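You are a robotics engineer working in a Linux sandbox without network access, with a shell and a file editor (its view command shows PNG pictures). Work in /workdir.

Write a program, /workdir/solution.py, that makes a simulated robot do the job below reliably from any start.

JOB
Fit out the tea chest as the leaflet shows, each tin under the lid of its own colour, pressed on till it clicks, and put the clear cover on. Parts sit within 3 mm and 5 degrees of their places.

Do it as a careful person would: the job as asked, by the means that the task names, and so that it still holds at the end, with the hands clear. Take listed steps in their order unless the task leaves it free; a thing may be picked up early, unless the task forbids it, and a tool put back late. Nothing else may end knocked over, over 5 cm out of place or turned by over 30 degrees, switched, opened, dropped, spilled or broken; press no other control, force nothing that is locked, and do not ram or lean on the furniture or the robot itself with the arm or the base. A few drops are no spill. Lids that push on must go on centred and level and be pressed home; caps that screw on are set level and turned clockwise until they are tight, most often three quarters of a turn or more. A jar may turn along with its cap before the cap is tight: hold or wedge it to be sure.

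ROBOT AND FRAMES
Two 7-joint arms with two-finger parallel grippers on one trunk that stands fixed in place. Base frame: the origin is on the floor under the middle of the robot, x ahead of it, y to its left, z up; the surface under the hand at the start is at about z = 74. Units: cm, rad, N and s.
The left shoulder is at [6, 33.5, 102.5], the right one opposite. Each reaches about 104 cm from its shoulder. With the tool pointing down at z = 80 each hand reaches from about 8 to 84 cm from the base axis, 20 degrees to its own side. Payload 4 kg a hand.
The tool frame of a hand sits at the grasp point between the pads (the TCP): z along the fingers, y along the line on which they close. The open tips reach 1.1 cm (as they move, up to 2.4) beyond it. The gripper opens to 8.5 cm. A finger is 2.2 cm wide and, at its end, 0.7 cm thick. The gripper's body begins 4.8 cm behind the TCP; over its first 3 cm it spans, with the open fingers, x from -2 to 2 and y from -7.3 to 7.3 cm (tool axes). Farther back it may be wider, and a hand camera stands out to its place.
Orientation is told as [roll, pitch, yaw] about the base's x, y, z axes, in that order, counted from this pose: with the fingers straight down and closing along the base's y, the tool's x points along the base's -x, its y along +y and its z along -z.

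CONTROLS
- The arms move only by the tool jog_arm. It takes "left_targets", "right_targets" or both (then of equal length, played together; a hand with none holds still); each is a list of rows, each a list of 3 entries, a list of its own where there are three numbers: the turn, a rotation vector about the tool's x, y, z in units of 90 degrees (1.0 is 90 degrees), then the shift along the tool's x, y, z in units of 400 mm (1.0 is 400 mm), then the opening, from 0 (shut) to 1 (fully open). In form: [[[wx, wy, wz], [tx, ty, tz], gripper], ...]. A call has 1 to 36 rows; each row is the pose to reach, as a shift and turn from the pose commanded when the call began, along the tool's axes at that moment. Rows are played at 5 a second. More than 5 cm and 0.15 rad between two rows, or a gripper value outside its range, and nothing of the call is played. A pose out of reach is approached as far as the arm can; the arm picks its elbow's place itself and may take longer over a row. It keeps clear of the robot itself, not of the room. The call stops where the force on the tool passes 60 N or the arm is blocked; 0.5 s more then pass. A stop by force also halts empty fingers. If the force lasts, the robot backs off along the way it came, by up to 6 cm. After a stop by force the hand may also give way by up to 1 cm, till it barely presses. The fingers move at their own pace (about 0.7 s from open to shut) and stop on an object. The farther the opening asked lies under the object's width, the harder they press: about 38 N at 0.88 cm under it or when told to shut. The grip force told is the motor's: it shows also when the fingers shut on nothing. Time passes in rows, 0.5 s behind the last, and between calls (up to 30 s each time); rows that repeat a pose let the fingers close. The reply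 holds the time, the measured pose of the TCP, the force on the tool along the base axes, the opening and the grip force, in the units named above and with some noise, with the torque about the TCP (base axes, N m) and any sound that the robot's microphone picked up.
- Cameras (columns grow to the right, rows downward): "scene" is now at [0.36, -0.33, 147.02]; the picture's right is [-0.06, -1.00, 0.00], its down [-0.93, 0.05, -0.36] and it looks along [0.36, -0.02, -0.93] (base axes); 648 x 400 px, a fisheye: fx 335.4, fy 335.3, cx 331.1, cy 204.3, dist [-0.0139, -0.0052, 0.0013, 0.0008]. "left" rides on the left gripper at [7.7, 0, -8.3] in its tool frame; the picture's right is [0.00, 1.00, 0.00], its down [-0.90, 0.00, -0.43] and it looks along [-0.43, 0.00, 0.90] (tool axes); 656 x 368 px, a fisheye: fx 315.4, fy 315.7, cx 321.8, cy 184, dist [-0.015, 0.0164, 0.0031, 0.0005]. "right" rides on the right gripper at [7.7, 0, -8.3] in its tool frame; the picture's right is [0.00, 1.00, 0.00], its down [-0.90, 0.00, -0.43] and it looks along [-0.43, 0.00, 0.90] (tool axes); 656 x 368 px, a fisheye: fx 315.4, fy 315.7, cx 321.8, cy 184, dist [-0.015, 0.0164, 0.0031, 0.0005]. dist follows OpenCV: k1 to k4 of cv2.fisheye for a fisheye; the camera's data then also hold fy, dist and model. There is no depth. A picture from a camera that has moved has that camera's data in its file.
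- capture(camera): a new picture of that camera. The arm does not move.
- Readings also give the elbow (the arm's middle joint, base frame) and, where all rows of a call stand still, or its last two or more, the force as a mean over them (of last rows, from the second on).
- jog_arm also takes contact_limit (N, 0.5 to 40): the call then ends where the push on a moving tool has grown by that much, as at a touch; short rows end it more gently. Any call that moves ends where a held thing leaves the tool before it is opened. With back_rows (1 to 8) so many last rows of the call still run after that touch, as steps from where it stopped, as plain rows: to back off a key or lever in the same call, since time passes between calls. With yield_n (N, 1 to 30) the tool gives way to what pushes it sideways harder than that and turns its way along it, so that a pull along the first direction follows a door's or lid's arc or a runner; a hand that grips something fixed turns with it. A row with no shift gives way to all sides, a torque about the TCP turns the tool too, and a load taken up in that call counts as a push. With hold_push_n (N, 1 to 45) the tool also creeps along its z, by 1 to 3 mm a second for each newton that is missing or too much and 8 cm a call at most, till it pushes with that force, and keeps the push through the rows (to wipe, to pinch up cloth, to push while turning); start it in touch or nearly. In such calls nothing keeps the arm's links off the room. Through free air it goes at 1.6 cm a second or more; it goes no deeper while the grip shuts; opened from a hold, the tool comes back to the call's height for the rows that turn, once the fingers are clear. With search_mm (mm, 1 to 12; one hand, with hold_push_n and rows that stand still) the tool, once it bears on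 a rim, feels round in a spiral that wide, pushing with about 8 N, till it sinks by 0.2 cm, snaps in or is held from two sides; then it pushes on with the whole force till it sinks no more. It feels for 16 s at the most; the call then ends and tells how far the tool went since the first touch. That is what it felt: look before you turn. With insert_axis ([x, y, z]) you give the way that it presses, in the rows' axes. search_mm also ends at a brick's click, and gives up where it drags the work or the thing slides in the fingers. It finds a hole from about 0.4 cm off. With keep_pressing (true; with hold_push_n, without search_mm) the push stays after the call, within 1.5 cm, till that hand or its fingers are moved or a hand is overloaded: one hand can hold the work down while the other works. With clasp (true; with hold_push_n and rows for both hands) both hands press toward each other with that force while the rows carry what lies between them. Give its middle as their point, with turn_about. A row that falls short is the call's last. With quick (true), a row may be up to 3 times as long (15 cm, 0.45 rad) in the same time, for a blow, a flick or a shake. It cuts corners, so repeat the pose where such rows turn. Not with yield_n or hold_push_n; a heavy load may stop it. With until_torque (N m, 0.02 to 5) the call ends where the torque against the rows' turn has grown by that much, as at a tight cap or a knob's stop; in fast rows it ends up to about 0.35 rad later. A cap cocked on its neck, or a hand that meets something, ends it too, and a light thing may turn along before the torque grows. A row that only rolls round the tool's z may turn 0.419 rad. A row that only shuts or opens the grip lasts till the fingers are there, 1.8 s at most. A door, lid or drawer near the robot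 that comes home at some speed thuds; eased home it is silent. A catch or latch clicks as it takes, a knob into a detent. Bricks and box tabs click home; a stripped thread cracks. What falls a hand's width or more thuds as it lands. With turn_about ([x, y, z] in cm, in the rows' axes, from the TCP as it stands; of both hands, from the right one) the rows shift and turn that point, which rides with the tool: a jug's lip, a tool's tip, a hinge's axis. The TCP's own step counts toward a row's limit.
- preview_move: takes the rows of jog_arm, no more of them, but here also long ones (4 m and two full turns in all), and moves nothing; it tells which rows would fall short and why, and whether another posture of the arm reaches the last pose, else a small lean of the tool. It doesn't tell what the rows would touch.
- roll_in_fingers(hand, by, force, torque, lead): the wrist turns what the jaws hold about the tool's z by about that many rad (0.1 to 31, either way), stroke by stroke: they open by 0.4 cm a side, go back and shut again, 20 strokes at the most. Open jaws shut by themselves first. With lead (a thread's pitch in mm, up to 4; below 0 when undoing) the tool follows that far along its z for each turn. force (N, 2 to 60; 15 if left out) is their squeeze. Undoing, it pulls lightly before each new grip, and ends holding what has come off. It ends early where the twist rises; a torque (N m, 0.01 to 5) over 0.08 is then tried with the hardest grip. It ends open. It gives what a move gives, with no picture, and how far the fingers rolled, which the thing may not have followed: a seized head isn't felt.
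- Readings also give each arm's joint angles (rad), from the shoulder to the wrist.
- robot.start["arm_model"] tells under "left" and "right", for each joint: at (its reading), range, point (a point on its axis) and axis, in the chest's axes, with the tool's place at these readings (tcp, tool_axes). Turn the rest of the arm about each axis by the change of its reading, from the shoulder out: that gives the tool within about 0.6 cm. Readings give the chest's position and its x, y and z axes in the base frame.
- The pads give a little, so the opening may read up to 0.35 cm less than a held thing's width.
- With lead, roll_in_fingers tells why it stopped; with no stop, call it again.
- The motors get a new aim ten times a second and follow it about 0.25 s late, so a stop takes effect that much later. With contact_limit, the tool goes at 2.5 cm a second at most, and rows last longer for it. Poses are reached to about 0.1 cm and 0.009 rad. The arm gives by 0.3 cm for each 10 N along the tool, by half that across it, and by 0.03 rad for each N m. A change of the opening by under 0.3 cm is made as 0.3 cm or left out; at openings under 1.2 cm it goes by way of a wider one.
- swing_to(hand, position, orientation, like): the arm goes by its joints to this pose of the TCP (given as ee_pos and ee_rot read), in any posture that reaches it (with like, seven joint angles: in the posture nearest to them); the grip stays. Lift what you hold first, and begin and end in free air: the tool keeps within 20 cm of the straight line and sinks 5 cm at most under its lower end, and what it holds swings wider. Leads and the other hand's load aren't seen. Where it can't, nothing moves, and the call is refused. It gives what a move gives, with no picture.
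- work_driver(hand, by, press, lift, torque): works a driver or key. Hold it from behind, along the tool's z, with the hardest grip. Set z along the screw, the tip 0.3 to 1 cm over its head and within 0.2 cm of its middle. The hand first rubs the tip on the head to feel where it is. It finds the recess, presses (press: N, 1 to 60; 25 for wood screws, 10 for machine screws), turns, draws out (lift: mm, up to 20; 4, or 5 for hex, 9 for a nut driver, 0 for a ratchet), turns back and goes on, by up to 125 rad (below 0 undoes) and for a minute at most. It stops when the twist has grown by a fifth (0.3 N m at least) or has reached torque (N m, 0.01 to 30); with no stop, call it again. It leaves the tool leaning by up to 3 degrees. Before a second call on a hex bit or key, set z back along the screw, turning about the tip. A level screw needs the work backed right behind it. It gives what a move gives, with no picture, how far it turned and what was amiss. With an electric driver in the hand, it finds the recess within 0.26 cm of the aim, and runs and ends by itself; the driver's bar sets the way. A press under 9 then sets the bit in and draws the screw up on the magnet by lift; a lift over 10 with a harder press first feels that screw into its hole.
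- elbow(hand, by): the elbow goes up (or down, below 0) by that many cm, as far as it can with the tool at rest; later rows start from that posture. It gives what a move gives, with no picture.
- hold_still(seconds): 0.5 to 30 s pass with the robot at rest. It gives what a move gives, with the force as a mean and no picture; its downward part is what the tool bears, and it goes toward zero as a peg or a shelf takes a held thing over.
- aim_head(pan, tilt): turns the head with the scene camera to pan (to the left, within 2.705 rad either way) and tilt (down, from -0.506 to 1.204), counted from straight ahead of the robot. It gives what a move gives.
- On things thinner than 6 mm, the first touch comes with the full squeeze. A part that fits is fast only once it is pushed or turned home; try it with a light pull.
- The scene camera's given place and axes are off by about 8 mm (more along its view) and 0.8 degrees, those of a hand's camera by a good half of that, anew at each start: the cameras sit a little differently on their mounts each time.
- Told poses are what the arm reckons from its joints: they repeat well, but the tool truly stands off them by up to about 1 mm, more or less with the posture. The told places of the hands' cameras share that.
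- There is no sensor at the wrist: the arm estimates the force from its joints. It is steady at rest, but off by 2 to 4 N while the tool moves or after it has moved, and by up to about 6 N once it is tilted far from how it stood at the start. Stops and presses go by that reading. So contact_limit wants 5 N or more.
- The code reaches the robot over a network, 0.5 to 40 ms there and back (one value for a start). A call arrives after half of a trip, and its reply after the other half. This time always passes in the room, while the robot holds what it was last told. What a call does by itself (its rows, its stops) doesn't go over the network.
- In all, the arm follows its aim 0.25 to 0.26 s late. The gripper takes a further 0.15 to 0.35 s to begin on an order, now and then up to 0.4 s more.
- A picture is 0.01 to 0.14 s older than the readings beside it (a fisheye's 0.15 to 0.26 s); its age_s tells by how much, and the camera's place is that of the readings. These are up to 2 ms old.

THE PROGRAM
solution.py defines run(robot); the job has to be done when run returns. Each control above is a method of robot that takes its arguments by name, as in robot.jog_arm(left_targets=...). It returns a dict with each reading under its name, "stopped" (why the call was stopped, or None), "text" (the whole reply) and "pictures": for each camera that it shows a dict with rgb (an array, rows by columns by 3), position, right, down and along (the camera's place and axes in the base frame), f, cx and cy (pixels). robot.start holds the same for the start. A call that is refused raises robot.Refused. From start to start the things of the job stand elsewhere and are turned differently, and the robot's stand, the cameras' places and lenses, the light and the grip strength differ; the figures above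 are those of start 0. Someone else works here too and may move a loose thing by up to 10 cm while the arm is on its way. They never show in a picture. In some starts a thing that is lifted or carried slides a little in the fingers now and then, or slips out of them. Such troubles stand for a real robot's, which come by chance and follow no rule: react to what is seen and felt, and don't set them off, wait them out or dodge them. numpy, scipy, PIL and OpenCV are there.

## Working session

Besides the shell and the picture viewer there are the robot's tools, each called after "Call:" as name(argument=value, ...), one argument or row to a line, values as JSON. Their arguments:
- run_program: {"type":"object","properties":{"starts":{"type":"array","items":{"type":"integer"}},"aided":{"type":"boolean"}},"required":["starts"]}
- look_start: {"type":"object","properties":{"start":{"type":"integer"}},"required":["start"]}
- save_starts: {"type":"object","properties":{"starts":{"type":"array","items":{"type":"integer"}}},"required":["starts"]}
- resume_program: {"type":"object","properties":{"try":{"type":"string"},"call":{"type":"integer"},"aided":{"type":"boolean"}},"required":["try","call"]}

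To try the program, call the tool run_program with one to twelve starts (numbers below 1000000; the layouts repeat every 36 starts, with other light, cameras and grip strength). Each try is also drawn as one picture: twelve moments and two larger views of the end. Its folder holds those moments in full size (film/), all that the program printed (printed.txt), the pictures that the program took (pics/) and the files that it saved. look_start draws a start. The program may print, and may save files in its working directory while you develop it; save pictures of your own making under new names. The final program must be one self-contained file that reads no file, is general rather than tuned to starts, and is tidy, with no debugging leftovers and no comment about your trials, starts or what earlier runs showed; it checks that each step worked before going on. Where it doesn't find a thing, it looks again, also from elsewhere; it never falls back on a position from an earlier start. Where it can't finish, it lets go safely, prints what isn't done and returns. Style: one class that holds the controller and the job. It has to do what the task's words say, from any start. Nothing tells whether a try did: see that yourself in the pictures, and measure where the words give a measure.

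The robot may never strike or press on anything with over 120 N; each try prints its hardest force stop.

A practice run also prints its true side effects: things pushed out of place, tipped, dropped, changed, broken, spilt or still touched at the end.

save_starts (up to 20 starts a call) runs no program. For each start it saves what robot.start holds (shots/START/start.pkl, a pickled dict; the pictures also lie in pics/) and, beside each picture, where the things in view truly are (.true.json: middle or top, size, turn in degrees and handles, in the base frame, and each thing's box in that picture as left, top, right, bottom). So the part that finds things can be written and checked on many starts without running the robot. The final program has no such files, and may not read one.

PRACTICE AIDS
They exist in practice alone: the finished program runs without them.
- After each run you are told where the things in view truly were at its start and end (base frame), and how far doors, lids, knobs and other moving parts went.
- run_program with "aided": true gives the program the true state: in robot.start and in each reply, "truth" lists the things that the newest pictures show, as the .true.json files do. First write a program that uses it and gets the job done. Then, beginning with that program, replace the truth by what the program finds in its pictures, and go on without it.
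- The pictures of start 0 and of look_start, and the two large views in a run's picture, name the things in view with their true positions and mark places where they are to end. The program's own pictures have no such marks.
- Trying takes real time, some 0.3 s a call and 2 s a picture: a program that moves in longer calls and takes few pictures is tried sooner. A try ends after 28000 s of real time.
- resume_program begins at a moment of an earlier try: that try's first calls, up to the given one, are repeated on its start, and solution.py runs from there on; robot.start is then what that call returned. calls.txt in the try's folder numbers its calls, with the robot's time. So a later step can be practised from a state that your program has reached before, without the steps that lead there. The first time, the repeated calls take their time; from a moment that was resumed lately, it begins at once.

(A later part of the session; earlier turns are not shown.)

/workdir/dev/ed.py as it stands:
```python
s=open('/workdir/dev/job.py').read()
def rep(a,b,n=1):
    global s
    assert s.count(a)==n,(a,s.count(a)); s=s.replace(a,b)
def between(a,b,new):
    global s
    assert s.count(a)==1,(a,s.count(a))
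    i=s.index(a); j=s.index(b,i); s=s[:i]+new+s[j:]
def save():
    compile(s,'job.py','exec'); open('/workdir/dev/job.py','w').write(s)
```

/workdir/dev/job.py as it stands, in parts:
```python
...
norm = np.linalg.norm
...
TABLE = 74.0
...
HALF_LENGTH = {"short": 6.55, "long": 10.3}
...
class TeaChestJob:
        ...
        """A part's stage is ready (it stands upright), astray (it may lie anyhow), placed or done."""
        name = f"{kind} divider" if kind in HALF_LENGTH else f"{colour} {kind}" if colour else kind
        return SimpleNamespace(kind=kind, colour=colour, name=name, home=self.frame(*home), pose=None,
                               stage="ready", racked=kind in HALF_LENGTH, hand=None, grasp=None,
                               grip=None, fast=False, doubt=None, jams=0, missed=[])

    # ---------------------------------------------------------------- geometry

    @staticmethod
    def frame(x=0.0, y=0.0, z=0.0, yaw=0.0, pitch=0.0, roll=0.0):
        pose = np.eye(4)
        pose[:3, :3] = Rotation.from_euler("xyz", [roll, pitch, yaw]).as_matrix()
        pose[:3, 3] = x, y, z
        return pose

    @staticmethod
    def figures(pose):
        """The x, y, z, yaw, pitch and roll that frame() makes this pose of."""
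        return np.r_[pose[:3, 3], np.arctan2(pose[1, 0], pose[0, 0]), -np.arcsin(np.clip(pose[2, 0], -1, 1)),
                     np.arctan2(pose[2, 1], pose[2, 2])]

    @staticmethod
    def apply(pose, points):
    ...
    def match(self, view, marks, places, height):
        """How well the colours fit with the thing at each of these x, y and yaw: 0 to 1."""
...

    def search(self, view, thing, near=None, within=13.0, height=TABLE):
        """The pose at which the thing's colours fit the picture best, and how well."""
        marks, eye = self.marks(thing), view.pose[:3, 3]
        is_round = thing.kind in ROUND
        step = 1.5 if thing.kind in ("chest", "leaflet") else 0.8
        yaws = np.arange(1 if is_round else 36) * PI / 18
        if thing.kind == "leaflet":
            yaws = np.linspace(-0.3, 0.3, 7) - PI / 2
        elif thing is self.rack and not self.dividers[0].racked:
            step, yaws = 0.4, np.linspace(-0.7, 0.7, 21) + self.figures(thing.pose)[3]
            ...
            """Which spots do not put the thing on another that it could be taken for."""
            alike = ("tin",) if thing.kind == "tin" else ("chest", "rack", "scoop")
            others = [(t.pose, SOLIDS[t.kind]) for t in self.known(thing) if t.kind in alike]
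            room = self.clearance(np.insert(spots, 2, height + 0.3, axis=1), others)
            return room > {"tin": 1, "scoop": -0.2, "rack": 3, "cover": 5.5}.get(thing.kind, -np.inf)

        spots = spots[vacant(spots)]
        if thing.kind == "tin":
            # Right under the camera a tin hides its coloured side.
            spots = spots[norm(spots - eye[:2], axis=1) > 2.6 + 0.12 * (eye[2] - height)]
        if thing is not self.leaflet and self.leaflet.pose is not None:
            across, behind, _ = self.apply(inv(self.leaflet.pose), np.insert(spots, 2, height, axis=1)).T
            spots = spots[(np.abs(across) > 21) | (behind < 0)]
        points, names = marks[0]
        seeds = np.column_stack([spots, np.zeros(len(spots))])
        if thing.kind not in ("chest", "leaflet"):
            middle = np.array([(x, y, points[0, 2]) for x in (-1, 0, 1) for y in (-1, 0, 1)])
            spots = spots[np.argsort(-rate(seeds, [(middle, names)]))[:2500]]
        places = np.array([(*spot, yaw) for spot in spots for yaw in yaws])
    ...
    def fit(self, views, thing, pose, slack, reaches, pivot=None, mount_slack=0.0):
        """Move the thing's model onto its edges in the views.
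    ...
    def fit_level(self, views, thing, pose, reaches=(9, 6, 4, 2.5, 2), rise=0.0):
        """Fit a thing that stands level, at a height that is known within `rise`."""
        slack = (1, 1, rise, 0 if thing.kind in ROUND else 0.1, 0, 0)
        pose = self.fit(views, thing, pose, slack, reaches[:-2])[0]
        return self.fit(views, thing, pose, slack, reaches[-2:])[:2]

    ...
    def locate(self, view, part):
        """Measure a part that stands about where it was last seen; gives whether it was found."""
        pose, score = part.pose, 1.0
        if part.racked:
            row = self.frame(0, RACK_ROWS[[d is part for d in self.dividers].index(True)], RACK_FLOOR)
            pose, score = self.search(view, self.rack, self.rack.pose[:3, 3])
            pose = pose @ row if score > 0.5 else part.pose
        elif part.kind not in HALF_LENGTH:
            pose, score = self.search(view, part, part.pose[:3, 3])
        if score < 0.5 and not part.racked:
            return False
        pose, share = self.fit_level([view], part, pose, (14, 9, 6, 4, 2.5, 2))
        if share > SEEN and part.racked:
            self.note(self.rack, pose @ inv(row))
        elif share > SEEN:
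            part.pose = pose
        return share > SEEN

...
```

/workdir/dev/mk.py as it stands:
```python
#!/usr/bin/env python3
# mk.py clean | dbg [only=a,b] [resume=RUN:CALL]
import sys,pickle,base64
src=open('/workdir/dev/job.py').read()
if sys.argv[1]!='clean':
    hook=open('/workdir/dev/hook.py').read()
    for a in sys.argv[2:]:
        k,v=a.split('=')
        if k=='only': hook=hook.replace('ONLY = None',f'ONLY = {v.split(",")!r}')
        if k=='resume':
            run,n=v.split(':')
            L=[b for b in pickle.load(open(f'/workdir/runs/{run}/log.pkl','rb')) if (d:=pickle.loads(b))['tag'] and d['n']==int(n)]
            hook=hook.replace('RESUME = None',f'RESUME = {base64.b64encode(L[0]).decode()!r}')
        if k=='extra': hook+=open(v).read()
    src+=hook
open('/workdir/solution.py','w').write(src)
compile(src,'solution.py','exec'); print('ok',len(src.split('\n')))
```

View /tmp/a.png

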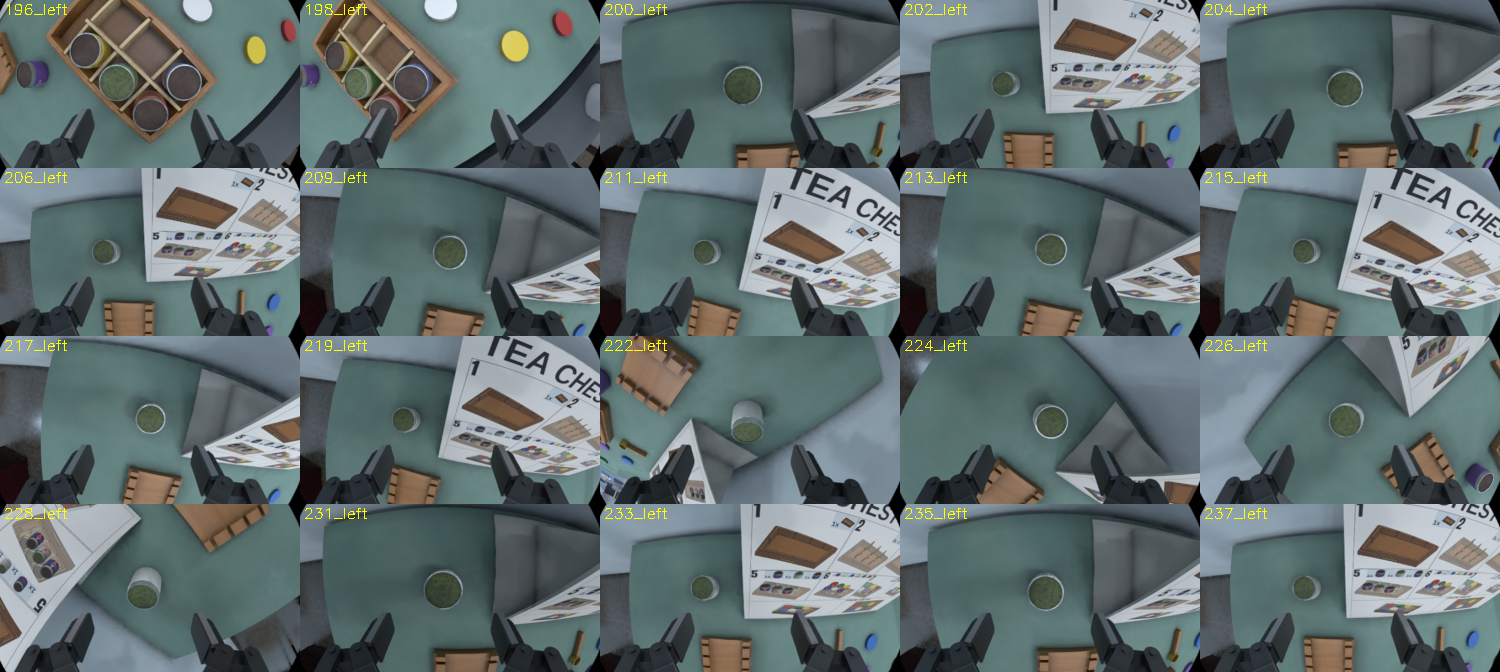

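View /tmp/b.png

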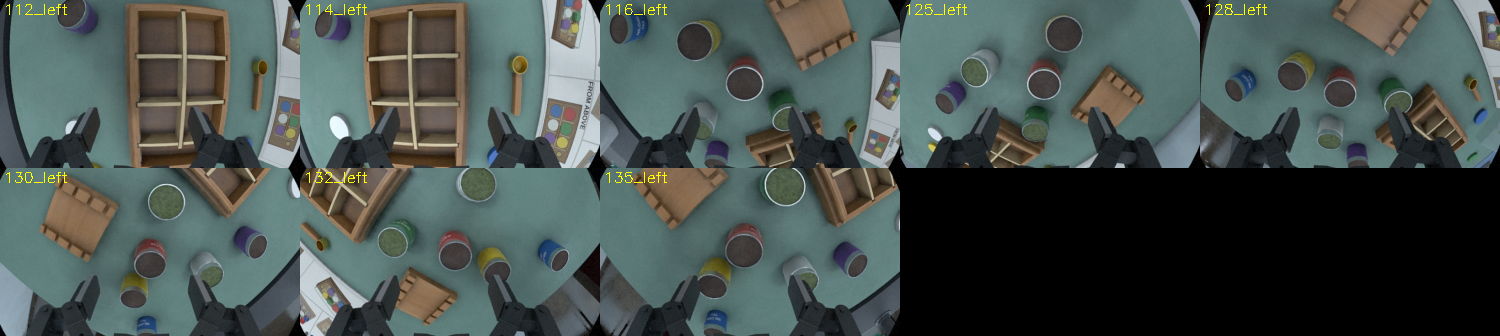

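```bash
cd /workdir/dev; python3 - <<'P'
import sys; sys.path.insert(0,'/workdir/dev')
import ed; from ed import *
rep('''    def search(self, view, thing, near=None, within=13.0, height=TABLE):
''','''    @staticmethod
    def off_plumb(view, spots):
        """How far these spots are outside the ground right under the camera, where a tin hides its coloured side."""
        return norm(spots - view.pose[:2, 3], axis=-1) - 2.6 - 0.12 * (view.pose[2, 3] - TABLE)

    def search(self, view, thing, near=None, within=13.0, height=TABLE):
''')
rep('''            # Right under the camera a tin hides its coloured side.
            spots = spots[norm(spots - eye[:2], axis=1) > 2.6 + 0.12 * (eye[2] - height)]
''','''            spots = spots[self.off_plumb(view, spots) > 0]
''')
rep('''        pose, score = part.pose, 1.0
        if part.racked:
''','''        guesses = [part.pose]
        if part.racked:
''')
rep('''            pose = pose @ row if score > 0.5 else part.pose
        elif part.kind not in HALF_LENGTH:
            pose, score = self.search(view, part, part.pose[:3, 3])
        if score < 0.5 and not part.racked:
            return False
        pose, share = self.fit_level([view], part, pose, (14, 9, 6, 4, 2.5, 2))
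''','''            guesses = [pose @ row] if score > 0.5 else guesses
        elif part.kind not in HALF_LENGTH:
            pose, score = self.search(view, part, part.pose[:3, 3])
            only_rim_shows = part.kind == "tin" and self.off_plumb(view, part.pose[:2, 3]) < 1.5
            guesses = ([pose] if score > 0.5 else []) + (guesses if only_rim_shows else [])
        pose, share = max((self.fit_level([view], part, guess, (14, 9, 6, 4, 2.5, 2)) for guess in guesses),
                          key=lambda fit: fit[1], default=(None, 0))
''')
save()
P
grep -n "height" job.py | sed -n 1,30p | cut -c1-150; grep -n "self.search(" job.py
```

```text
78:# The heights above its place at which a divider enters slots, and above which a part counts as jammed.
309:        height, width = view.rgb.shape[:2]
310:        offset = np.abs(pixels - (width / 2, height / 2))
311:        return ((offset < (width / 2 - margin, height / 2 - margin)).all(-1)
396:    def match(self, view, marks, places, height):
403:            world = np.stack([flat.real, flat.imag, np.broadcast_to(points[:, 2] + height, flat.shape)], -1)
425:    def search(self, view, thing, near=None, within=13.0, height=TABLE):
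440:            return np.concatenate([self.match(view, groups, places[i:i + 20000], height)
447:            room = self.clearance(np.insert(spots, 2, height + 0.3, axis=1), others)
454:            across, behind, _ = self.apply(inv(self.leaflet.pose), np.insert(spots, 2, height, axis=1)).T
472:        return self.frame(x, y, height, yaw), scores.max()
487:        height, width = view.rgb.shape[:2]
489:        pixels = np.dstack(np.meshgrid(range(0, width, 2), range(0, height, 2))).reshape(-1, 2) + 0.5
494:        depths = FAR * self.sight(view.pose[:3, 3], ends, scenery).reshape(height // 2, -1)
495:        return cv2.resize(depths, (width, height), interpolation=cv2.INTER_NEAREST)
642:        """Points on the four level edges of a box at height z: place, tangent, outward, kind.
805:        """Fit a thing that stands level, at a height that is known within `rise`."""
855:    def nearest(height):
857:        below_elbow = np.clip(UPPER_ARM * np.sin(STEEPEST) - height, 0, FOREARM)
858:        return max(np.sqrt(max(REACH_MIN ** 2 - height ** 2, 0)),
1315:            if self.holds(hand) and (self.height_over(part, pose) < 1.5 or len(tried) > 3):
1324:            heights, width = ((1.3, 2.6, 4.3), 5.05) if part.kind == "tin" else ((0.65,), 5.5)
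1326:            groups = [([self.frame(z=z, yaw=yaw) for z in heights for yaw in CIRCLE], width, 0)]
1330:            heights = (z - 0.8, z + 0.8) if part.kind in HALF_LENGTH else (z,)
1331:            groups = [([self.frame(x, 0, z, yaw) for x in xs for z in heights for yaw in (0, PI)], 2 * thick, 0)]
1424:            for aside, height, back in itertools.product((0, -0.4, 0.4, -0.8, 0.8), (0.1, 0.5, 0.8), (2, 3.5)):
1426:                level = max(lane[:, 2].min() + height * np.ptp(lane[:, 2]), TABLE + 0.15)
1430:                options += [SimpleNamespace(cost=cost + 2 * abs(aside) + 2 * lean + height + 0.2 * back, hand=hand,
1585:    def holding(self, part, pose, height=0.0, shift=0.0):
1587:        return self.raised(pose @ self.frame(shift), height) @ inv(part.grip)
1023:                pose, score = self.search(view, thing)
1054:            pose = self.search(views[-1], self.chest, middle)[0]
1074:            pose, score = self.search(view, self.rack, self.rack.pose[:3, 3])
1077:            pose, score = self.search(view, part, part.pose[:3, 3])
1096:        pose, score = self.search(view, thing, thing.pose[:3, 3], 16)
```

```bash
cd /workdir/dev; python3 - <<'P'
import sys; sys.path.insert(0,'/workdir/dev')
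import ed; from ed import *
rep('def match(self, view, marks, places, height):','def match(self, view, marks, places):')
rep('points[:, 2] + height, flat.shape','points[:, 2] + TABLE, flat.shape')
rep('within=13.0, height=TABLE):','within=13.0):')
rep('''[self.match(view, groups, places[i:i + 20000], height)
                                   for i in range(0, len(places), 20000)])''','''[self.match(view, groups, places[i:i + 20000]) for i in range(0, len(places), 20000)])''')
rep('np.insert(spots, 2, height + 0.3, axis=1)','np.insert(spots, 2, TABLE + 0.3, axis=1)')
rep('np.insert(spots, 2, height, axis=1)','np.insert(spots, 2, TABLE, axis=1)')
rep('return self.frame(x, y, height, yaw), scores.max()','return self.frame(x, y, TABLE, yaw), scores.max()')
save()
P
awk 'length>120' job.py; cd ..; python3 dev/mk.py dbg
```

```text
ok 2008
```

Call:
run_program(
  starts=[27,33,63,64,70,71,62,67],
  aided=true,
)

```text
start 27: the program ran to its end; ended at 651 s after 359 calls; force stops 0; side effects: none; picture: runs/041_start27/film.png
truly, at the start (base frame, cm): tea chest middle [46.6, 4.3, 76.1], turned 7.0 degrees; short divider middle [63.6, 31.6, 77.5], turned -91.0 degrees; short divider middle [66.6, 31.5, 77.5], turned -91.0 degrees; short divider middle [69.6, 31.5, 77.5], turned -91.0 degrees; long divider middle [72.6, 31.4, 77.5], turned -91.0 degrees; red tea tin middle [43.5, 18.7, 76.6], turned -78.0 degrees; green tea tin middle [53.6, 41.1, 76.6], turned 112.0 degrees; yellow tea tin middle [66.8, 17.5, 76.6], turned 141.0 degrees; blue tea tin middle [40.6, 38.2, 76.6], turned -75.0 degrees; white tea tin middle [85.8, 35.5, 76.6], turned 129.0 degrees; purple tea tin middle [56.4, 21.0, 76.6], turned -103.0 degrees; tea scoop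 middle [69.5, 0.9, 75.1], turned 97.0 degrees; clear chest cover middle [79.3, -35.9, 77.0], turned 29.0 degrees; red tin lid middle [29.6, -31.6, 74.6], turned -20.0 degrees; green tin lid middle [54.0, -36.2, 74.6], turned -6.0 degrees; yellow tin lid middle [32.6, -17.2, 74.6], turned 93.0 degrees
truly, at the end (base frame, cm): tea chest middle [46.6, 4.4, 76.1], turned 7.0 degrees; short divider middle [41.1, 3.7, 76.4], turned 97.0 degrees; short divider middle [47.5, 4.5, 76.4], turned -83.0 degrees; short divider middle [54.0, 5.3, 76.4], turned -83.0 degrees; long divider middle [44.8, 4.1, 76.4], turned 7.0 degrees; red tea tin middle [37.5, 6.4, 77.3], turned -90.0 degrees; green tea tin middle [43.8, 7.3, 77.3], turned 69.0 degrees; yellow tea tin middle [50.4, 8.1, 77.3], turned 118.0 degrees; blue tea tin middle [38.3, 0.0, 77.3], turned -120.0 degrees; white tea tin middle [44.8, 1.0, 77.3], turned 86.0 degrees; purple tea tin middle [51.2, 1.8, 77.3], turned -121.0 degrees; tea scoop middle [56.7, 5.5, 75.8], turned 7.0 degrees; clear chest cover middle [46.6, 4.5, 79.8], turned 7.0 degrees; red tin lid middle [37.5, 6.4, 79.6], turned 7.0 degrees; green tin lid middle [43.8, 7.3, 79.6], turned 44.0 degrees; yellow tin lid middle [50.4, 8.1, 79.6], turned 105.0 degrees
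The tea chest is fitted out.
calls 359 cpu 62 robot time 650.8

start 33: the program ran to its end; ended at 611 s after 349 calls; force stops 0; side effects: none; picture: runs/041_start33/film.png
truly, at the start (base frame, cm): tea chest middle [55.7, 2.2, 76.1], turned -91.0 degrees; short divider middle [63.3, 32.5, 77.5], turned -84.0 degrees; short divider middle [66.3, 32.8, 77.5], turned -84.0 degrees; short divider middle [69.3, 33.1, 77.5], turned -84.0 degrees; long divider middle [72.3, 33.4, 77.5], turned -84.0 degrees; red tea tin middle [54.2, 29.5, 76.6], turned 3.0 degrees; green tea tin middle [57.8, 21.2, 76.6], turned -74.0 degrees; yellow tea tin middle [51.0, 37.4, 76.6], turned 145.0 degrees; blue tea tin middle [40.5, 46.4, 76.6], turned 61.0 degrees; white tea tin middle [43.3, 25.1, 76.6], turned -71.0 degrees; purple tea tin middle [40.2, 14.9, 76.6], turned -123.0 degrees; tea scoop middle [72.4, 2.8, 75.1], turned 2.0 degrees; clear chest cover middle [76.1, -33.2, 77.0], turned 101.0 degrees; red tin lid middle [50.7, -37.4, 74.6], turned -174.0 degrees; green tin lid middle [60.3, -38.2, 74.6], turned -159.0 degrees; yellow tin lid middle [38.5, -15.5, 74.6], turned -121.0 degrees
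truly, at the end (base frame, cm): tea chest middle [55.8, 2.2, 76.1], turned -91.0 degrees; short divider middle [55.9, 7.8, 76.4], turned 179.0 degrees; short divider middle [55.8, 1.3, 76.4], turned 179.0 degrees; short divider middle [55.6, -5.2, 76.4], turned 179.0 degrees; long divider middle [55.8, 4.1, 76.4], turned -91.0 degrees; red tea tin middle [59.3, 11.1, 77.3], turned -17.0 degrees; green tea tin middle [59.2, 4.6, 77.3], turned -84.0 degrees; yellow tea tin middle [59.1, -2.0, 77.3], turned 96.0 degrees; blue tea tin middle [52.6, 11.1, 77.3], turned 12.0 degrees; white tea tin middle [52.6, 4.6, 77.3], turned -93.0 degrees; purple tea tin middle [52.4, -1.9, 77.3], turned -134.0 degrees; tea scoop middle [55.5, -7.9, 75.8], turned -91.0 degrees; clear chest cover middle [55.7, 2.1, 79.8], turned 89.0 degrees; red tin lid middle [59.3, 11.1, 79.6], turned -137.0 degrees; green tin lid middle [59.2, 4.6, 79.6], turned -119.0 degrees; yellow tin lid middle [59.1, -2.0, 79.6], turned -113.0 degrees
The tea chest is fitted out.
calls 349 cpu 61 robot time 611.5

start 63: the program ran to its end; ended at 692 s after 383 calls; force stops 0; side effects: none; picture: runs/041_start63/film.png
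truly, at the start (base frame, cm): tea chest middle [46.6, 4.3, 76.1], turned 7.0 degrees; short divider middle [63.6, 31.6, 77.5], turned -91.0 degrees; short divider middle [66.6, 31.5, 77.5], turned -91.0 degrees; short divider middle [69.6, 31.4, 77.5], turned -91.0 degrees; long divider middle [72.6, 31.4, 77.5], turned -91.0 degrees; red tea tin middle [43.6, 18.7, 76.6], turned -78.0 degrees; green tea tin middle [53.6, 41.1, 76.6], turned 112.0 degrees; yellow tea tin middle [66.8, 17.5, 76.6], turned 141.0 degrees; blue tea tin middle [40.6, 38.2, 76.6], turned -75.0 degrees; white tea tin middle [85.8, 35.5, 76.6], turned 129.0 degrees; purple tea tin middle [56.4, 21.0, 76.6], turned -103.0 degrees; tea scoop middle [69.5, 0.9, 75.1], turned 97.0 degrees; clear chest cover middle [79.3, -35.9, 77.0], turned 29.0 degrees; red tin lid middle [29.6, -31.6, 74.6], turned -20.0 degrees; green tin lid middle [54.0, -36.3, 74.6], turned -6.0 degrees; yellow tin lid middle [32.6, -17.2, 74.6], turned 93.0 degrees
truly, at the end (base frame, cm): tea chest middle [46.6, 4.3, 76.1], turned 7.0 degrees; short divider middle [41.1, 3.6, 76.4], turned 97.0 degrees; short divider middle [47.5, 4.4, 76.4], turned -83.0 degrees; short divider middle [54.0, 5.3, 76.4], turned -83.0 degrees; long divider middle [44.8, 4.0, 76.4], turned 7.0 degrees; red tea tin middle [37.4, 6.5, 77.3], turned -99.0 degrees; green tea tin middle [43.9, 7.4, 77.3], turned 68.0 degrees; yellow tea tin middle [50.4, 8.1, 77.3], turned 115.0 degrees; blue tea tin middle [38.2, 0.0, 77.3], turned -122.0 degrees; white tea tin middle [44.8, 0.8, 77.3], turned 78.0 degrees; purple tea tin middle [51.2, 1.7, 77.3], turned -125.0 degrees; tea scoop middle [56.8, 5.6, 75.8], turned 7.0 degrees; clear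 chest cover middle [46.6, 4.4, 79.8], turned 8.0 degrees; red tin lid middle [37.4, 6.5, 79.6], turned 7.0 degrees; green tin lid middle [43.9, 7.4, 79.6], turned 42.0 degrees; yellow tin lid middle [50.4, 8.1, 79.6], turned 105.0 degrees
The tea chest is fitted out.
calls 383 cpu 69 robot time 692.2

start 64: the program ran to its end; ended at 652 s after 360 calls; force stops 0; side effects: none; picture: runs/041_start64/film.png
truly, at the start (base frame, cm): tea chest middle [58.6, 2.8, 76.1], turned -89.0 degrees; short divider middle [65.2, 33.1, 77.5], turned -85.0 degrees; short divider middle [68.2, 33.4, 77.5], turned -85.0 degrees; short divider middle [71.2, 33.7, 77.5], turned -85.0 degrees; long divider middle [74.2, 33.9, 77.5], turned -85.0 degrees; red tea tin middle [82.0, 37.6, 76.6], turned 12.0 degrees; green tea tin middle [39.1, 15.0, 76.6], turned -7.0 degrees; yellow tea tin middle [72.7, 10.1, 76.6], turned -139.0 degrees; blue tea tin middle [43.8, 44.3, 76.6], turned -48.0 degrees; white tea tin middle [44.9, -1.8, 76.6], turned -169.0 degrees; purple tea tin middle [38.1, 27.3, 76.6], turned 149.0 degrees; tea scoop middle [50.6, 28.3, 75.1], turned -138.0 degrees; clear chest cover middle [73.2, -37.8, 77.0], turned 90.0 degrees; red tin lid middle [49.9, -30.7, 74.6], turned -71.0 degrees; green tin lid middle [42.0, -45.1, 74.6], turned 144.0 degrees; yellow tin lid middle [36.8, -4.7, 74.6], turned 10.0 degrees
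truly, at the end (base frame, cm): tea chest middle [58.6, 2.8, 76.1], turned -89.0 degrees; short divider middle [58.5, 8.3, 76.4], turned -179.0 degrees; short divider middle [58.6, 1.8, 76.4], turned -179.0 degrees; short divider middle [58.7, -4.7, 76.4], turned -179.0 degrees; long divider middle [58.5, 4.6, 76.4], turned -89.0 degrees; red tea tin middle [61.8, 11.7, 77.3], turned -3.0 degrees; green tea tin middle [61.8, 5.2, 77.3], turned -2.0 degrees; yellow tea tin middle [61.9, -1.4, 77.3], turned -136.0 degrees; blue tea tin middle [55.3, 11.6, 77.3], turned -84.0 degrees; white tea tin middle [55.4, 5.0, 77.3], turned -165.0 degrees; purple tea tin middle [55.5, -1.5, 77.3], turned 119.0 degrees; tea scoop middle [58.6, -7.5, 75.8], turned -90.0 degrees; clear chest cover middle [58.6, 2.8, 79.8], turned 91.0 degrees; red tin lid middle [61.8, 11.7, 79.6], turned -36.0 degrees; green tin lid middle [61.8, 5.2, 79.7], turned -161.0 degrees; yellow tin lid middle [61.9, -1.4, 79.6], turned -1.0 degrees
The tea chest is fitted out.
calls 360 cpu 64 robot time 651.6

start 70: the program ran to its end; ended at 730 s after 391 calls; force stops 0; side effects: none; picture: runs/041_start70/film.png
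truly, at the start (base frame, cm): tea chest middle [49.1, 1.6, 76.1], turned -29.0 degrees; short divider middle [71.1, 27.5, 77.5], turned -54.0 degrees; short divider middle [73.6, 29.3, 77.5], turned -54.0 degrees; short divider middle [76.0, 31.0, 77.5], turned -54.0 degrees; long divider middle [78.4, 32.8, 77.5], turned -54.0 degrees; red tea tin middle [46.2, 35.1, 76.6], turned 98.0 degrees; green tea tin middle [47.0, 26.7, 76.6], turned -14.0 degrees; yellow tea tin middle [95.7, 23.5, 76.6], turned -82.0 degrees; blue tea tin middle [55.3, 44.7, 76.6], turned 18.0 degrees; white tea tin middle [59.2, 24.6, 76.6], turned 104.0 degrees; purple tea tin middle [71.5, 16.6, 76.6], turned -100.0 degrees; tea scoop middle [73.0, -5.0, 75.1], turned 112.0 degrees; clear chest cover middle [84.8, -37.2, 77.0], turned -173.0 degrees; red tin lid middle [57.6, -40.7, 74.6], turned 88.0 degrees; green tin lid middle [44.7, -46.9, 74.6], turned -58.0 degrees; yellow tin lid middle [52.3, -21.0, 74.6], turned -81.0 degrees
truly, at the end (base frame, cm): tea chest middle [49.1, 1.6, 76.1], turned -29.0 degrees; short divider middle [44.2, 4.2, 76.4], turned -119.0 degrees; short divider middle [49.9, 1.1, 76.4], turned -119.0 degrees; short divider middle [55.6, -2.1, 76.4], turned -119.0 degrees; long divider middle [47.5, 2.4, 76.4], turned -29.0 degrees; red tea tin middle [43.0, 8.8, 77.3], turned 54.0 degrees; green tea tin middle [48.7, 5.5, 77.3], turned -31.0 degrees; yellow tea tin middle [54.3, 2.3, 77.3], turned -162.0 degrees; blue tea tin middle [39.8, 3.2, 77.3], turned -36.0 degrees; white tea tin middle [45.5, -0.1, 77.3], turned 78.0 degrees; purple tea tin middle [51.2, -3.2, 77.3], turned -114.0 degrees; tea scoop middle [57.9, -3.6, 75.8], turned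 -29.0 degrees; clear chest cover middle [49.2, 1.6, 79.8], turned 151.0 degrees; red tin lid middle [43.0, 8.8, 79.6], turned 146.0 degrees; green tin lid middle [48.7, 5.5, 79.6], turned 12.0 degrees; yellow tin lid middle [54.3, 2.3, 79.6], turned -53.0 degrees
The tea chest is fitted out.
calls 391 cpu 80 robot time 730.0

start 71: the program ran to its end; ended at 795 s after 429 calls; force stops 0; side effects: none; picture: runs/041_start71/film.png
truly, at the start (base frame, cm): tea chest middle [63.3, -7.6, 76.1], turned -91.0 degrees; short divider middle [70.5, 25.3, 77.5], turned -92.0 degrees; short divider middle [73.5, 25.2, 77.5], turned -92.0 degrees; short divider middle [76.5, 25.1, 77.5], turned -92.0 degrees; long divider middle [79.5, 24.9, 77.5], turned -92.0 degrees; red tea tin middle [61.7, 20.7, 76.6], turned 55.0 degrees; green tea tin middle [44.4, 5.1, 76.6], turned 58.0 degrees; yellow tea tin middle [94.5, 29.0, 76.6], turned 150.0 degrees; blue tea tin middle [50.7, 23.6, 76.6], turned 124.0 degrees; white tea tin middle [49.0, 39.1, 76.6], turned -9.0 degrees; purple tea tin middle [57.4, 46.6, 76.6], turned -150.0 degrees; tea scoop middle [76.8, 2.4, 75.1], turned 161.0 degrees; clear chest cover middle [77.9, -37.4, 77.0], turned -91.0 degrees; red tin lid middle [55.6, -44.6, 74.6], turned 83.0 degrees; green tin lid middle [64.5, -39.6, 74.6], turned -148.0 degrees; yellow tin lid middle [39.4, -37.9, 74.6], turned -72.0 degrees
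truly, at the end (base frame, cm): tea chest middle [63.3, -7.6, 76.1], turned -91.0 degrees; short divider middle [63.5, -2.0, 76.4], turned 179.0 degrees; short divider middle [63.3, -8.5, 76.4], turned 179.0 degrees; short divider middle [63.2, -15.0, 76.4], turned 179.0 degrees; long divider middle [63.4, -5.8, 76.4], turned -91.0 degrees; red tea tin middle [66.8, 1.2, 77.3], turned 51.0 degrees; green tea tin middle [66.6, -5.3, 77.3], turned 43.0 degrees; yellow tea tin middle [66.6, -11.8, 77.3], turned 36.0 degrees; blue tea tin middle [60.4, 1.3, 77.3], turned 99.0 degrees; white tea tin middle [60.2, -5.3, 77.3], turned -51.0 degrees; purple tea tin middle [60.0, -11.8, 77.3], turned 158.0 degrees; tea scoop middle [63.0, -17.9, 75.8], turned -93.0 degrees; clear chest cover middle [63.3, -7.6, 79.8], turned -92.0 degrees; red tin lid middle [66.8, 1.2, 79.6], turned 127.0 degrees; green tin lid middle [66.7, -5.3, 79.7], turned -124.0 degrees; yellow tin lid middle [66.6, -11.8, 79.6], turned -51.0 degrees
The tea chest is fitted out.
calls 429 cpu 86 robot time 794.8

start 62: the program ran to its end; ended at 793 s after 403 calls; force stops 0; side effects: none; picture: runs/041_start62/film.png
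truly, at the start (base frame, cm): tea chest middle [37.2, -4.7, 76.1], turned 75.0 degrees; short divider middle [62.1, 24.6, 77.5], turned -108.0 degrees; short divider middle [65.0, 23.7, 77.5], turned -108.0 degrees; short divider middle [67.8, 22.8, 77.5], turned -108.0 degrees; long divider middle [70.7, 21.8, 77.5], turned -108.0 degrees; red tea tin middle [70.2, -0.3, 76.6], turned -26.0 degrees; green tea tin middle [67.2, 36.7, 76.6], turned -1.0 degrees; yellow tea tin middle [60.5, -3.8, 76.6], turned -154.0 degrees; blue tea tin middle [59.3, 38.9, 76.6], turned 145.0 degrees; white tea tin middle [61.0, 6.7, 76.6], turned -36.0 degrees; purple tea tin middle [47.5, 33.3, 76.6], turned 54.0 degrees; tea scoop middle [64.2, -19.3, 75.1], turned 23.0 degrees; clear chest cover middle [81.1, -37.2, 77.0], turned -179.0 degrees; red tin lid middle [46.5, -56.3, 74.6], turned -97.0 degrees; green tin lid middle [71.6, -52.9, 74.6], turned -51.0 degrees; yellow tin lid middle [38.6, -29.7, 74.6], turned 143.0 degrees
truly, at the end (base frame, cm): tea chest middle [37.2, -4.7, 76.1], turned 75.0 degrees; short divider middle [35.7, -10.0, 76.4], turned 165.0 degrees; short divider middle [37.4, -3.8, 76.4], turned 165.0 degrees; short divider middle [39.1, 2.5, 76.4], turned 165.0 degrees; long divider middle [36.7, -6.4, 76.4], turned 75.0 degrees; red tea tin middle [31.7, -12.3, 77.3], turned -11.0 degrees; green tea tin middle [33.5, -6.1, 77.3], turned -52.0 degrees; yellow tea tin middle [35.2, 0.3, 77.3], turned -73.0 degrees; blue tea tin middle [38.1, -14.1, 77.3], turned 82.0 degrees; white tea tin middle [39.7, -7.7, 77.3], turned -68.0 degrees; purple tea tin middle [41.5, -1.5, 77.3], turned 4.0 degrees; tea scoop middle [39.9, 5.1, 75.8], turned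 75.0 degrees; clear chest cover middle [37.1, -4.7, 79.8], turned -105.0 degrees; red tin lid middle [31.7, -12.3, 79.6], turned -33.0 degrees; green tin lid middle [33.5, -6.1, 79.6], turned 12.0 degrees; yellow tin lid middle [35.2, 0.3, 79.6], turned 179.0 degrees
The tea chest is fitted out.
calls 403 cpu 114 robot time 793.0

start 67: the program ran to its end; ended at 805 s after 440 calls; force stops 0; side effects: none; picture: runs/041_start67/film.png
truly, at the start (base frame, cm): tea chest middle [53.2, -5.8, 76.1], turned -92.0 degrees; short divider middle [68.4, 22.9, 77.5], turned -72.0 degrees; short divider middle [71.2, 23.8, 77.5], turned -72.0 degrees; short divider middle [74.1, 24.8, 77.5], turned -72.0 degrees; long divider middle [76.9, 25.7, 77.5], turned -72.0 degrees; red tea tin middle [68.3, 4.5, 76.6], turned -101.0 degrees; green tea tin middle [38.7, -1.4, 76.6], turned 85.0 degrees; yellow tea tin middle [41.1, 28.0, 76.6], turned -64.0 degrees; blue tea tin middle [52.5, 35.5, 76.6], turned 91.0 degrees; white tea tin middle [47.4, 15.7, 76.6], turned -101.0 degrees; purple tea tin middle [57.6, 20.8, 76.6], turned 86.0 degrees; tea scoop middle [65.8, -7.2, 75.1], turned 1.0 degrees; clear chest cover middle [81.3, -45.4, 77.0], turned 14.0 degrees; red tin lid middle [57.4, -56.4, 74.6], turned 33.0 degrees; green tin lid middle [61.0, -47.6, 74.6], turned -15.0 degrees; yellow tin lid middle [68.1, -20.9, 74.6], turned -81.0 degrees
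truly, at the end (base frame, cm): tea chest middle [53.2, -5.8, 76.1], turned -92.0 degrees; short divider middle [53.4, -0.2, 76.4], turned 178.0 degrees; short divider middle [53.1, -6.8, 76.4], turned 178.0 degrees; short divider middle [52.8, -13.3, 76.4], turned 178.0 degrees; long divider middle [53.1, -4.0, 76.4], turned -93.0 degrees; red tea tin middle [56.9, 2.9, 77.3], turned -101.0 degrees; green tea tin middle [56.6, -3.5, 77.3], turned 73.0 degrees; yellow tea tin middle [56.3, -10.1, 77.3], turned -87.0 degrees; blue tea tin middle [50.3, 3.1, 77.3], turned 47.0 degrees; white tea tin middle [50.1, -3.3, 77.3], turned -111.0 degrees; purple tea tin middle [49.8, -9.9, 77.3], turned 57.0 degrees; tea scoop middle [52.7, -15.7, 75.8], turned -101.0 degrees; clear chest cover middle [53.2, -5.8, 79.8], turned 88.0 degrees; red tin lid middle [56.9, 2.9, 79.6], turned 91.0 degrees; green tin lid middle [56.6, -3.5, 79.6], turned 27.0 degrees; yellow tin lid middle [56.3, -10.1, 79.6], turned -65.0 degrees
The tea chest is fitted out.
calls 440 cpu 91 robot time 805.3
```

```bash
cd /workdir; bash dev/sum.sh 041_start67 | head -80; grep -n "scoop" dev/job.py
```

```text
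#### 041_start67
   LOST green tin call 116 at (56.42 -3.70 90.96 | 42.8 -0.0 180.0)
   FOUND green tin call 137 tilt 1 (56.21 -3.57 74.69 | -45.7 0.6 0.0) err[ 0.03 -0.19 -0.01]
  green tin@107 L13 .33/.11; scoop@341 L10 .21/.19/.26/.26; inspect@381 L4 .07/.14/.04/.04/.12/.13/.48; scoop@389 L14 .49/.22/.48/.18/.09
1:"""Fit out the tea chest as its leaflet shows: dividers, tins, lids, scoop, cover.
4:middle of its underside, z up. The chest's x points to the scoop's bay and its y to the back row.
51:    "scoop": [(-1.4, 0, 3.6, 0.6, 0, 0, 1.6), (3.55, 0, 0, 0, 1.35, 0, 2.2)],
72:          "tin": [(0, 4.2, 0, 0)], "lid": [(0, 0.25, 0, 0)], "scoop": [(-3.8, 0.7, PI, 0), (-3.8, 0.7, 0, 3)],
75:WIDTH = {"short": 0.5, "long": 0.5, "tin": 4.9, "lid": 5.5, "scoop": 1.2, "cover": 1.4}
76:GAP = {"short": 1.4, "long": 1.4, "tin": 2.0, "lid": 1.6, "scoop": 1.8, "cover": 2.0}
77:DEPTH = {"short": 3.45, "long": 3.45, "tin": 3.45, "lid": 1.1, "scoop": 3.45, "cover": 3.5}
80:JAMMED = {"short": 1.1, "long": 2.0, "tin": 0.7, "lid": 0.7, "scoop": 0.3, "cover": 1.0}
82:STRAYS = {"scoop": [(x, y) for y in (0, 0.5, 1) for x in (0, -0.5, 0.5, -1, 1)],
131:        self.scoop = self.thing("scoop", home=(SCOOP_PLACE, 0, FLOOR, PI / 2))
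134:                      self.scoop, self.cover]
371:        if thing.kind == "scoop":
444:            alike = ("tin",) if thing.kind == "tin" else ("chest", "rack", "scoop")
447:            return room > {"tin": 1, "scoop": -0.2, "rack": 3, "cover": 5.5}.get(thing.kind, -np.inf)
461:        if thing is self.scoop:
481:                "scoop": [["wood"], ["brass", "yellow"]],
595:        """Above 0 if the side of a lid or of the scoop's bowl that should be open shows an inner wall."""
627:        elif part.kind in ("lid", "scoop"):
707:        elif kind == "scoop":
1149:                direct = abs(lean) < 0.55 and (kind != "scoop" or -0.55 < lean * np.cos(yaw) < 0.15)
1155:        if part.kind == "scoop":
1166:        tilts = {"short": 0.03, "long": 0.03, "scoop": 0.1}.get(part.kind, 0) * np.arange(-3, 4)
1200:            if norm(home[:2, 3] - (x, y)) < {"scoop": 5, "short": 1, "long": 1}.get(part.kind, 0):
1274:        self.set_opening(hand, part.grasp.width + (0.4 if part.kind == "scoop" else 1.0))
1537:        for sunk in (0,) if part is self.scoop else (0, 0.5, 1.0):
1599:        poses += self.line(poses[-1], self.holding(part, target, -0.03 if part is self.scoop else -0.3), 0.4)
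1647:        self.release(hand, self.chest.pose @ part.home if part is self.scoop else target)
1691:    def nudge(self, scoop):
1692:        """Push the scoop to its place with an edge of the shut fingertips, dipped into its bowl."""
1694:            room = self.clearance(self.apply(push @ pose, self.hand_points(0)), self.scenery(scoop)).min()
1696:                    + 10 * max(0, -room) + 0.5 * (hand != scoop.hand))
1698:        target = self.chest.pose @ scoop.home
1699:        way = (target - scoop.pose)[:3, 3]
1701:        dips = [self.touching(scoop.pose @ self.frame(roll=0.35 * s) @ self.frame(yaw=turn) @ TOOL_DOWN,
1702:                              self.apply(scoop.pose, (3.55, -0.41 * s, 1.85)))
1706:        scoop.hand, self.opening[hand] = hand, 0
1710:            scoop.pose = target
1716:        movable = part.kind in ROUND or part is self.scoop
1734:                (self.nudge if part is self.scoop else self.adjust)(part)
1742:        views = self.survey(self.scoop.hand, self.apply(self.chest.pose, 4 * UP), 23, 6)
1744:        for part in (*self.lids.values(), self.scoop):
1747:        for part in (*self.lids.values(), self.scoop):
```

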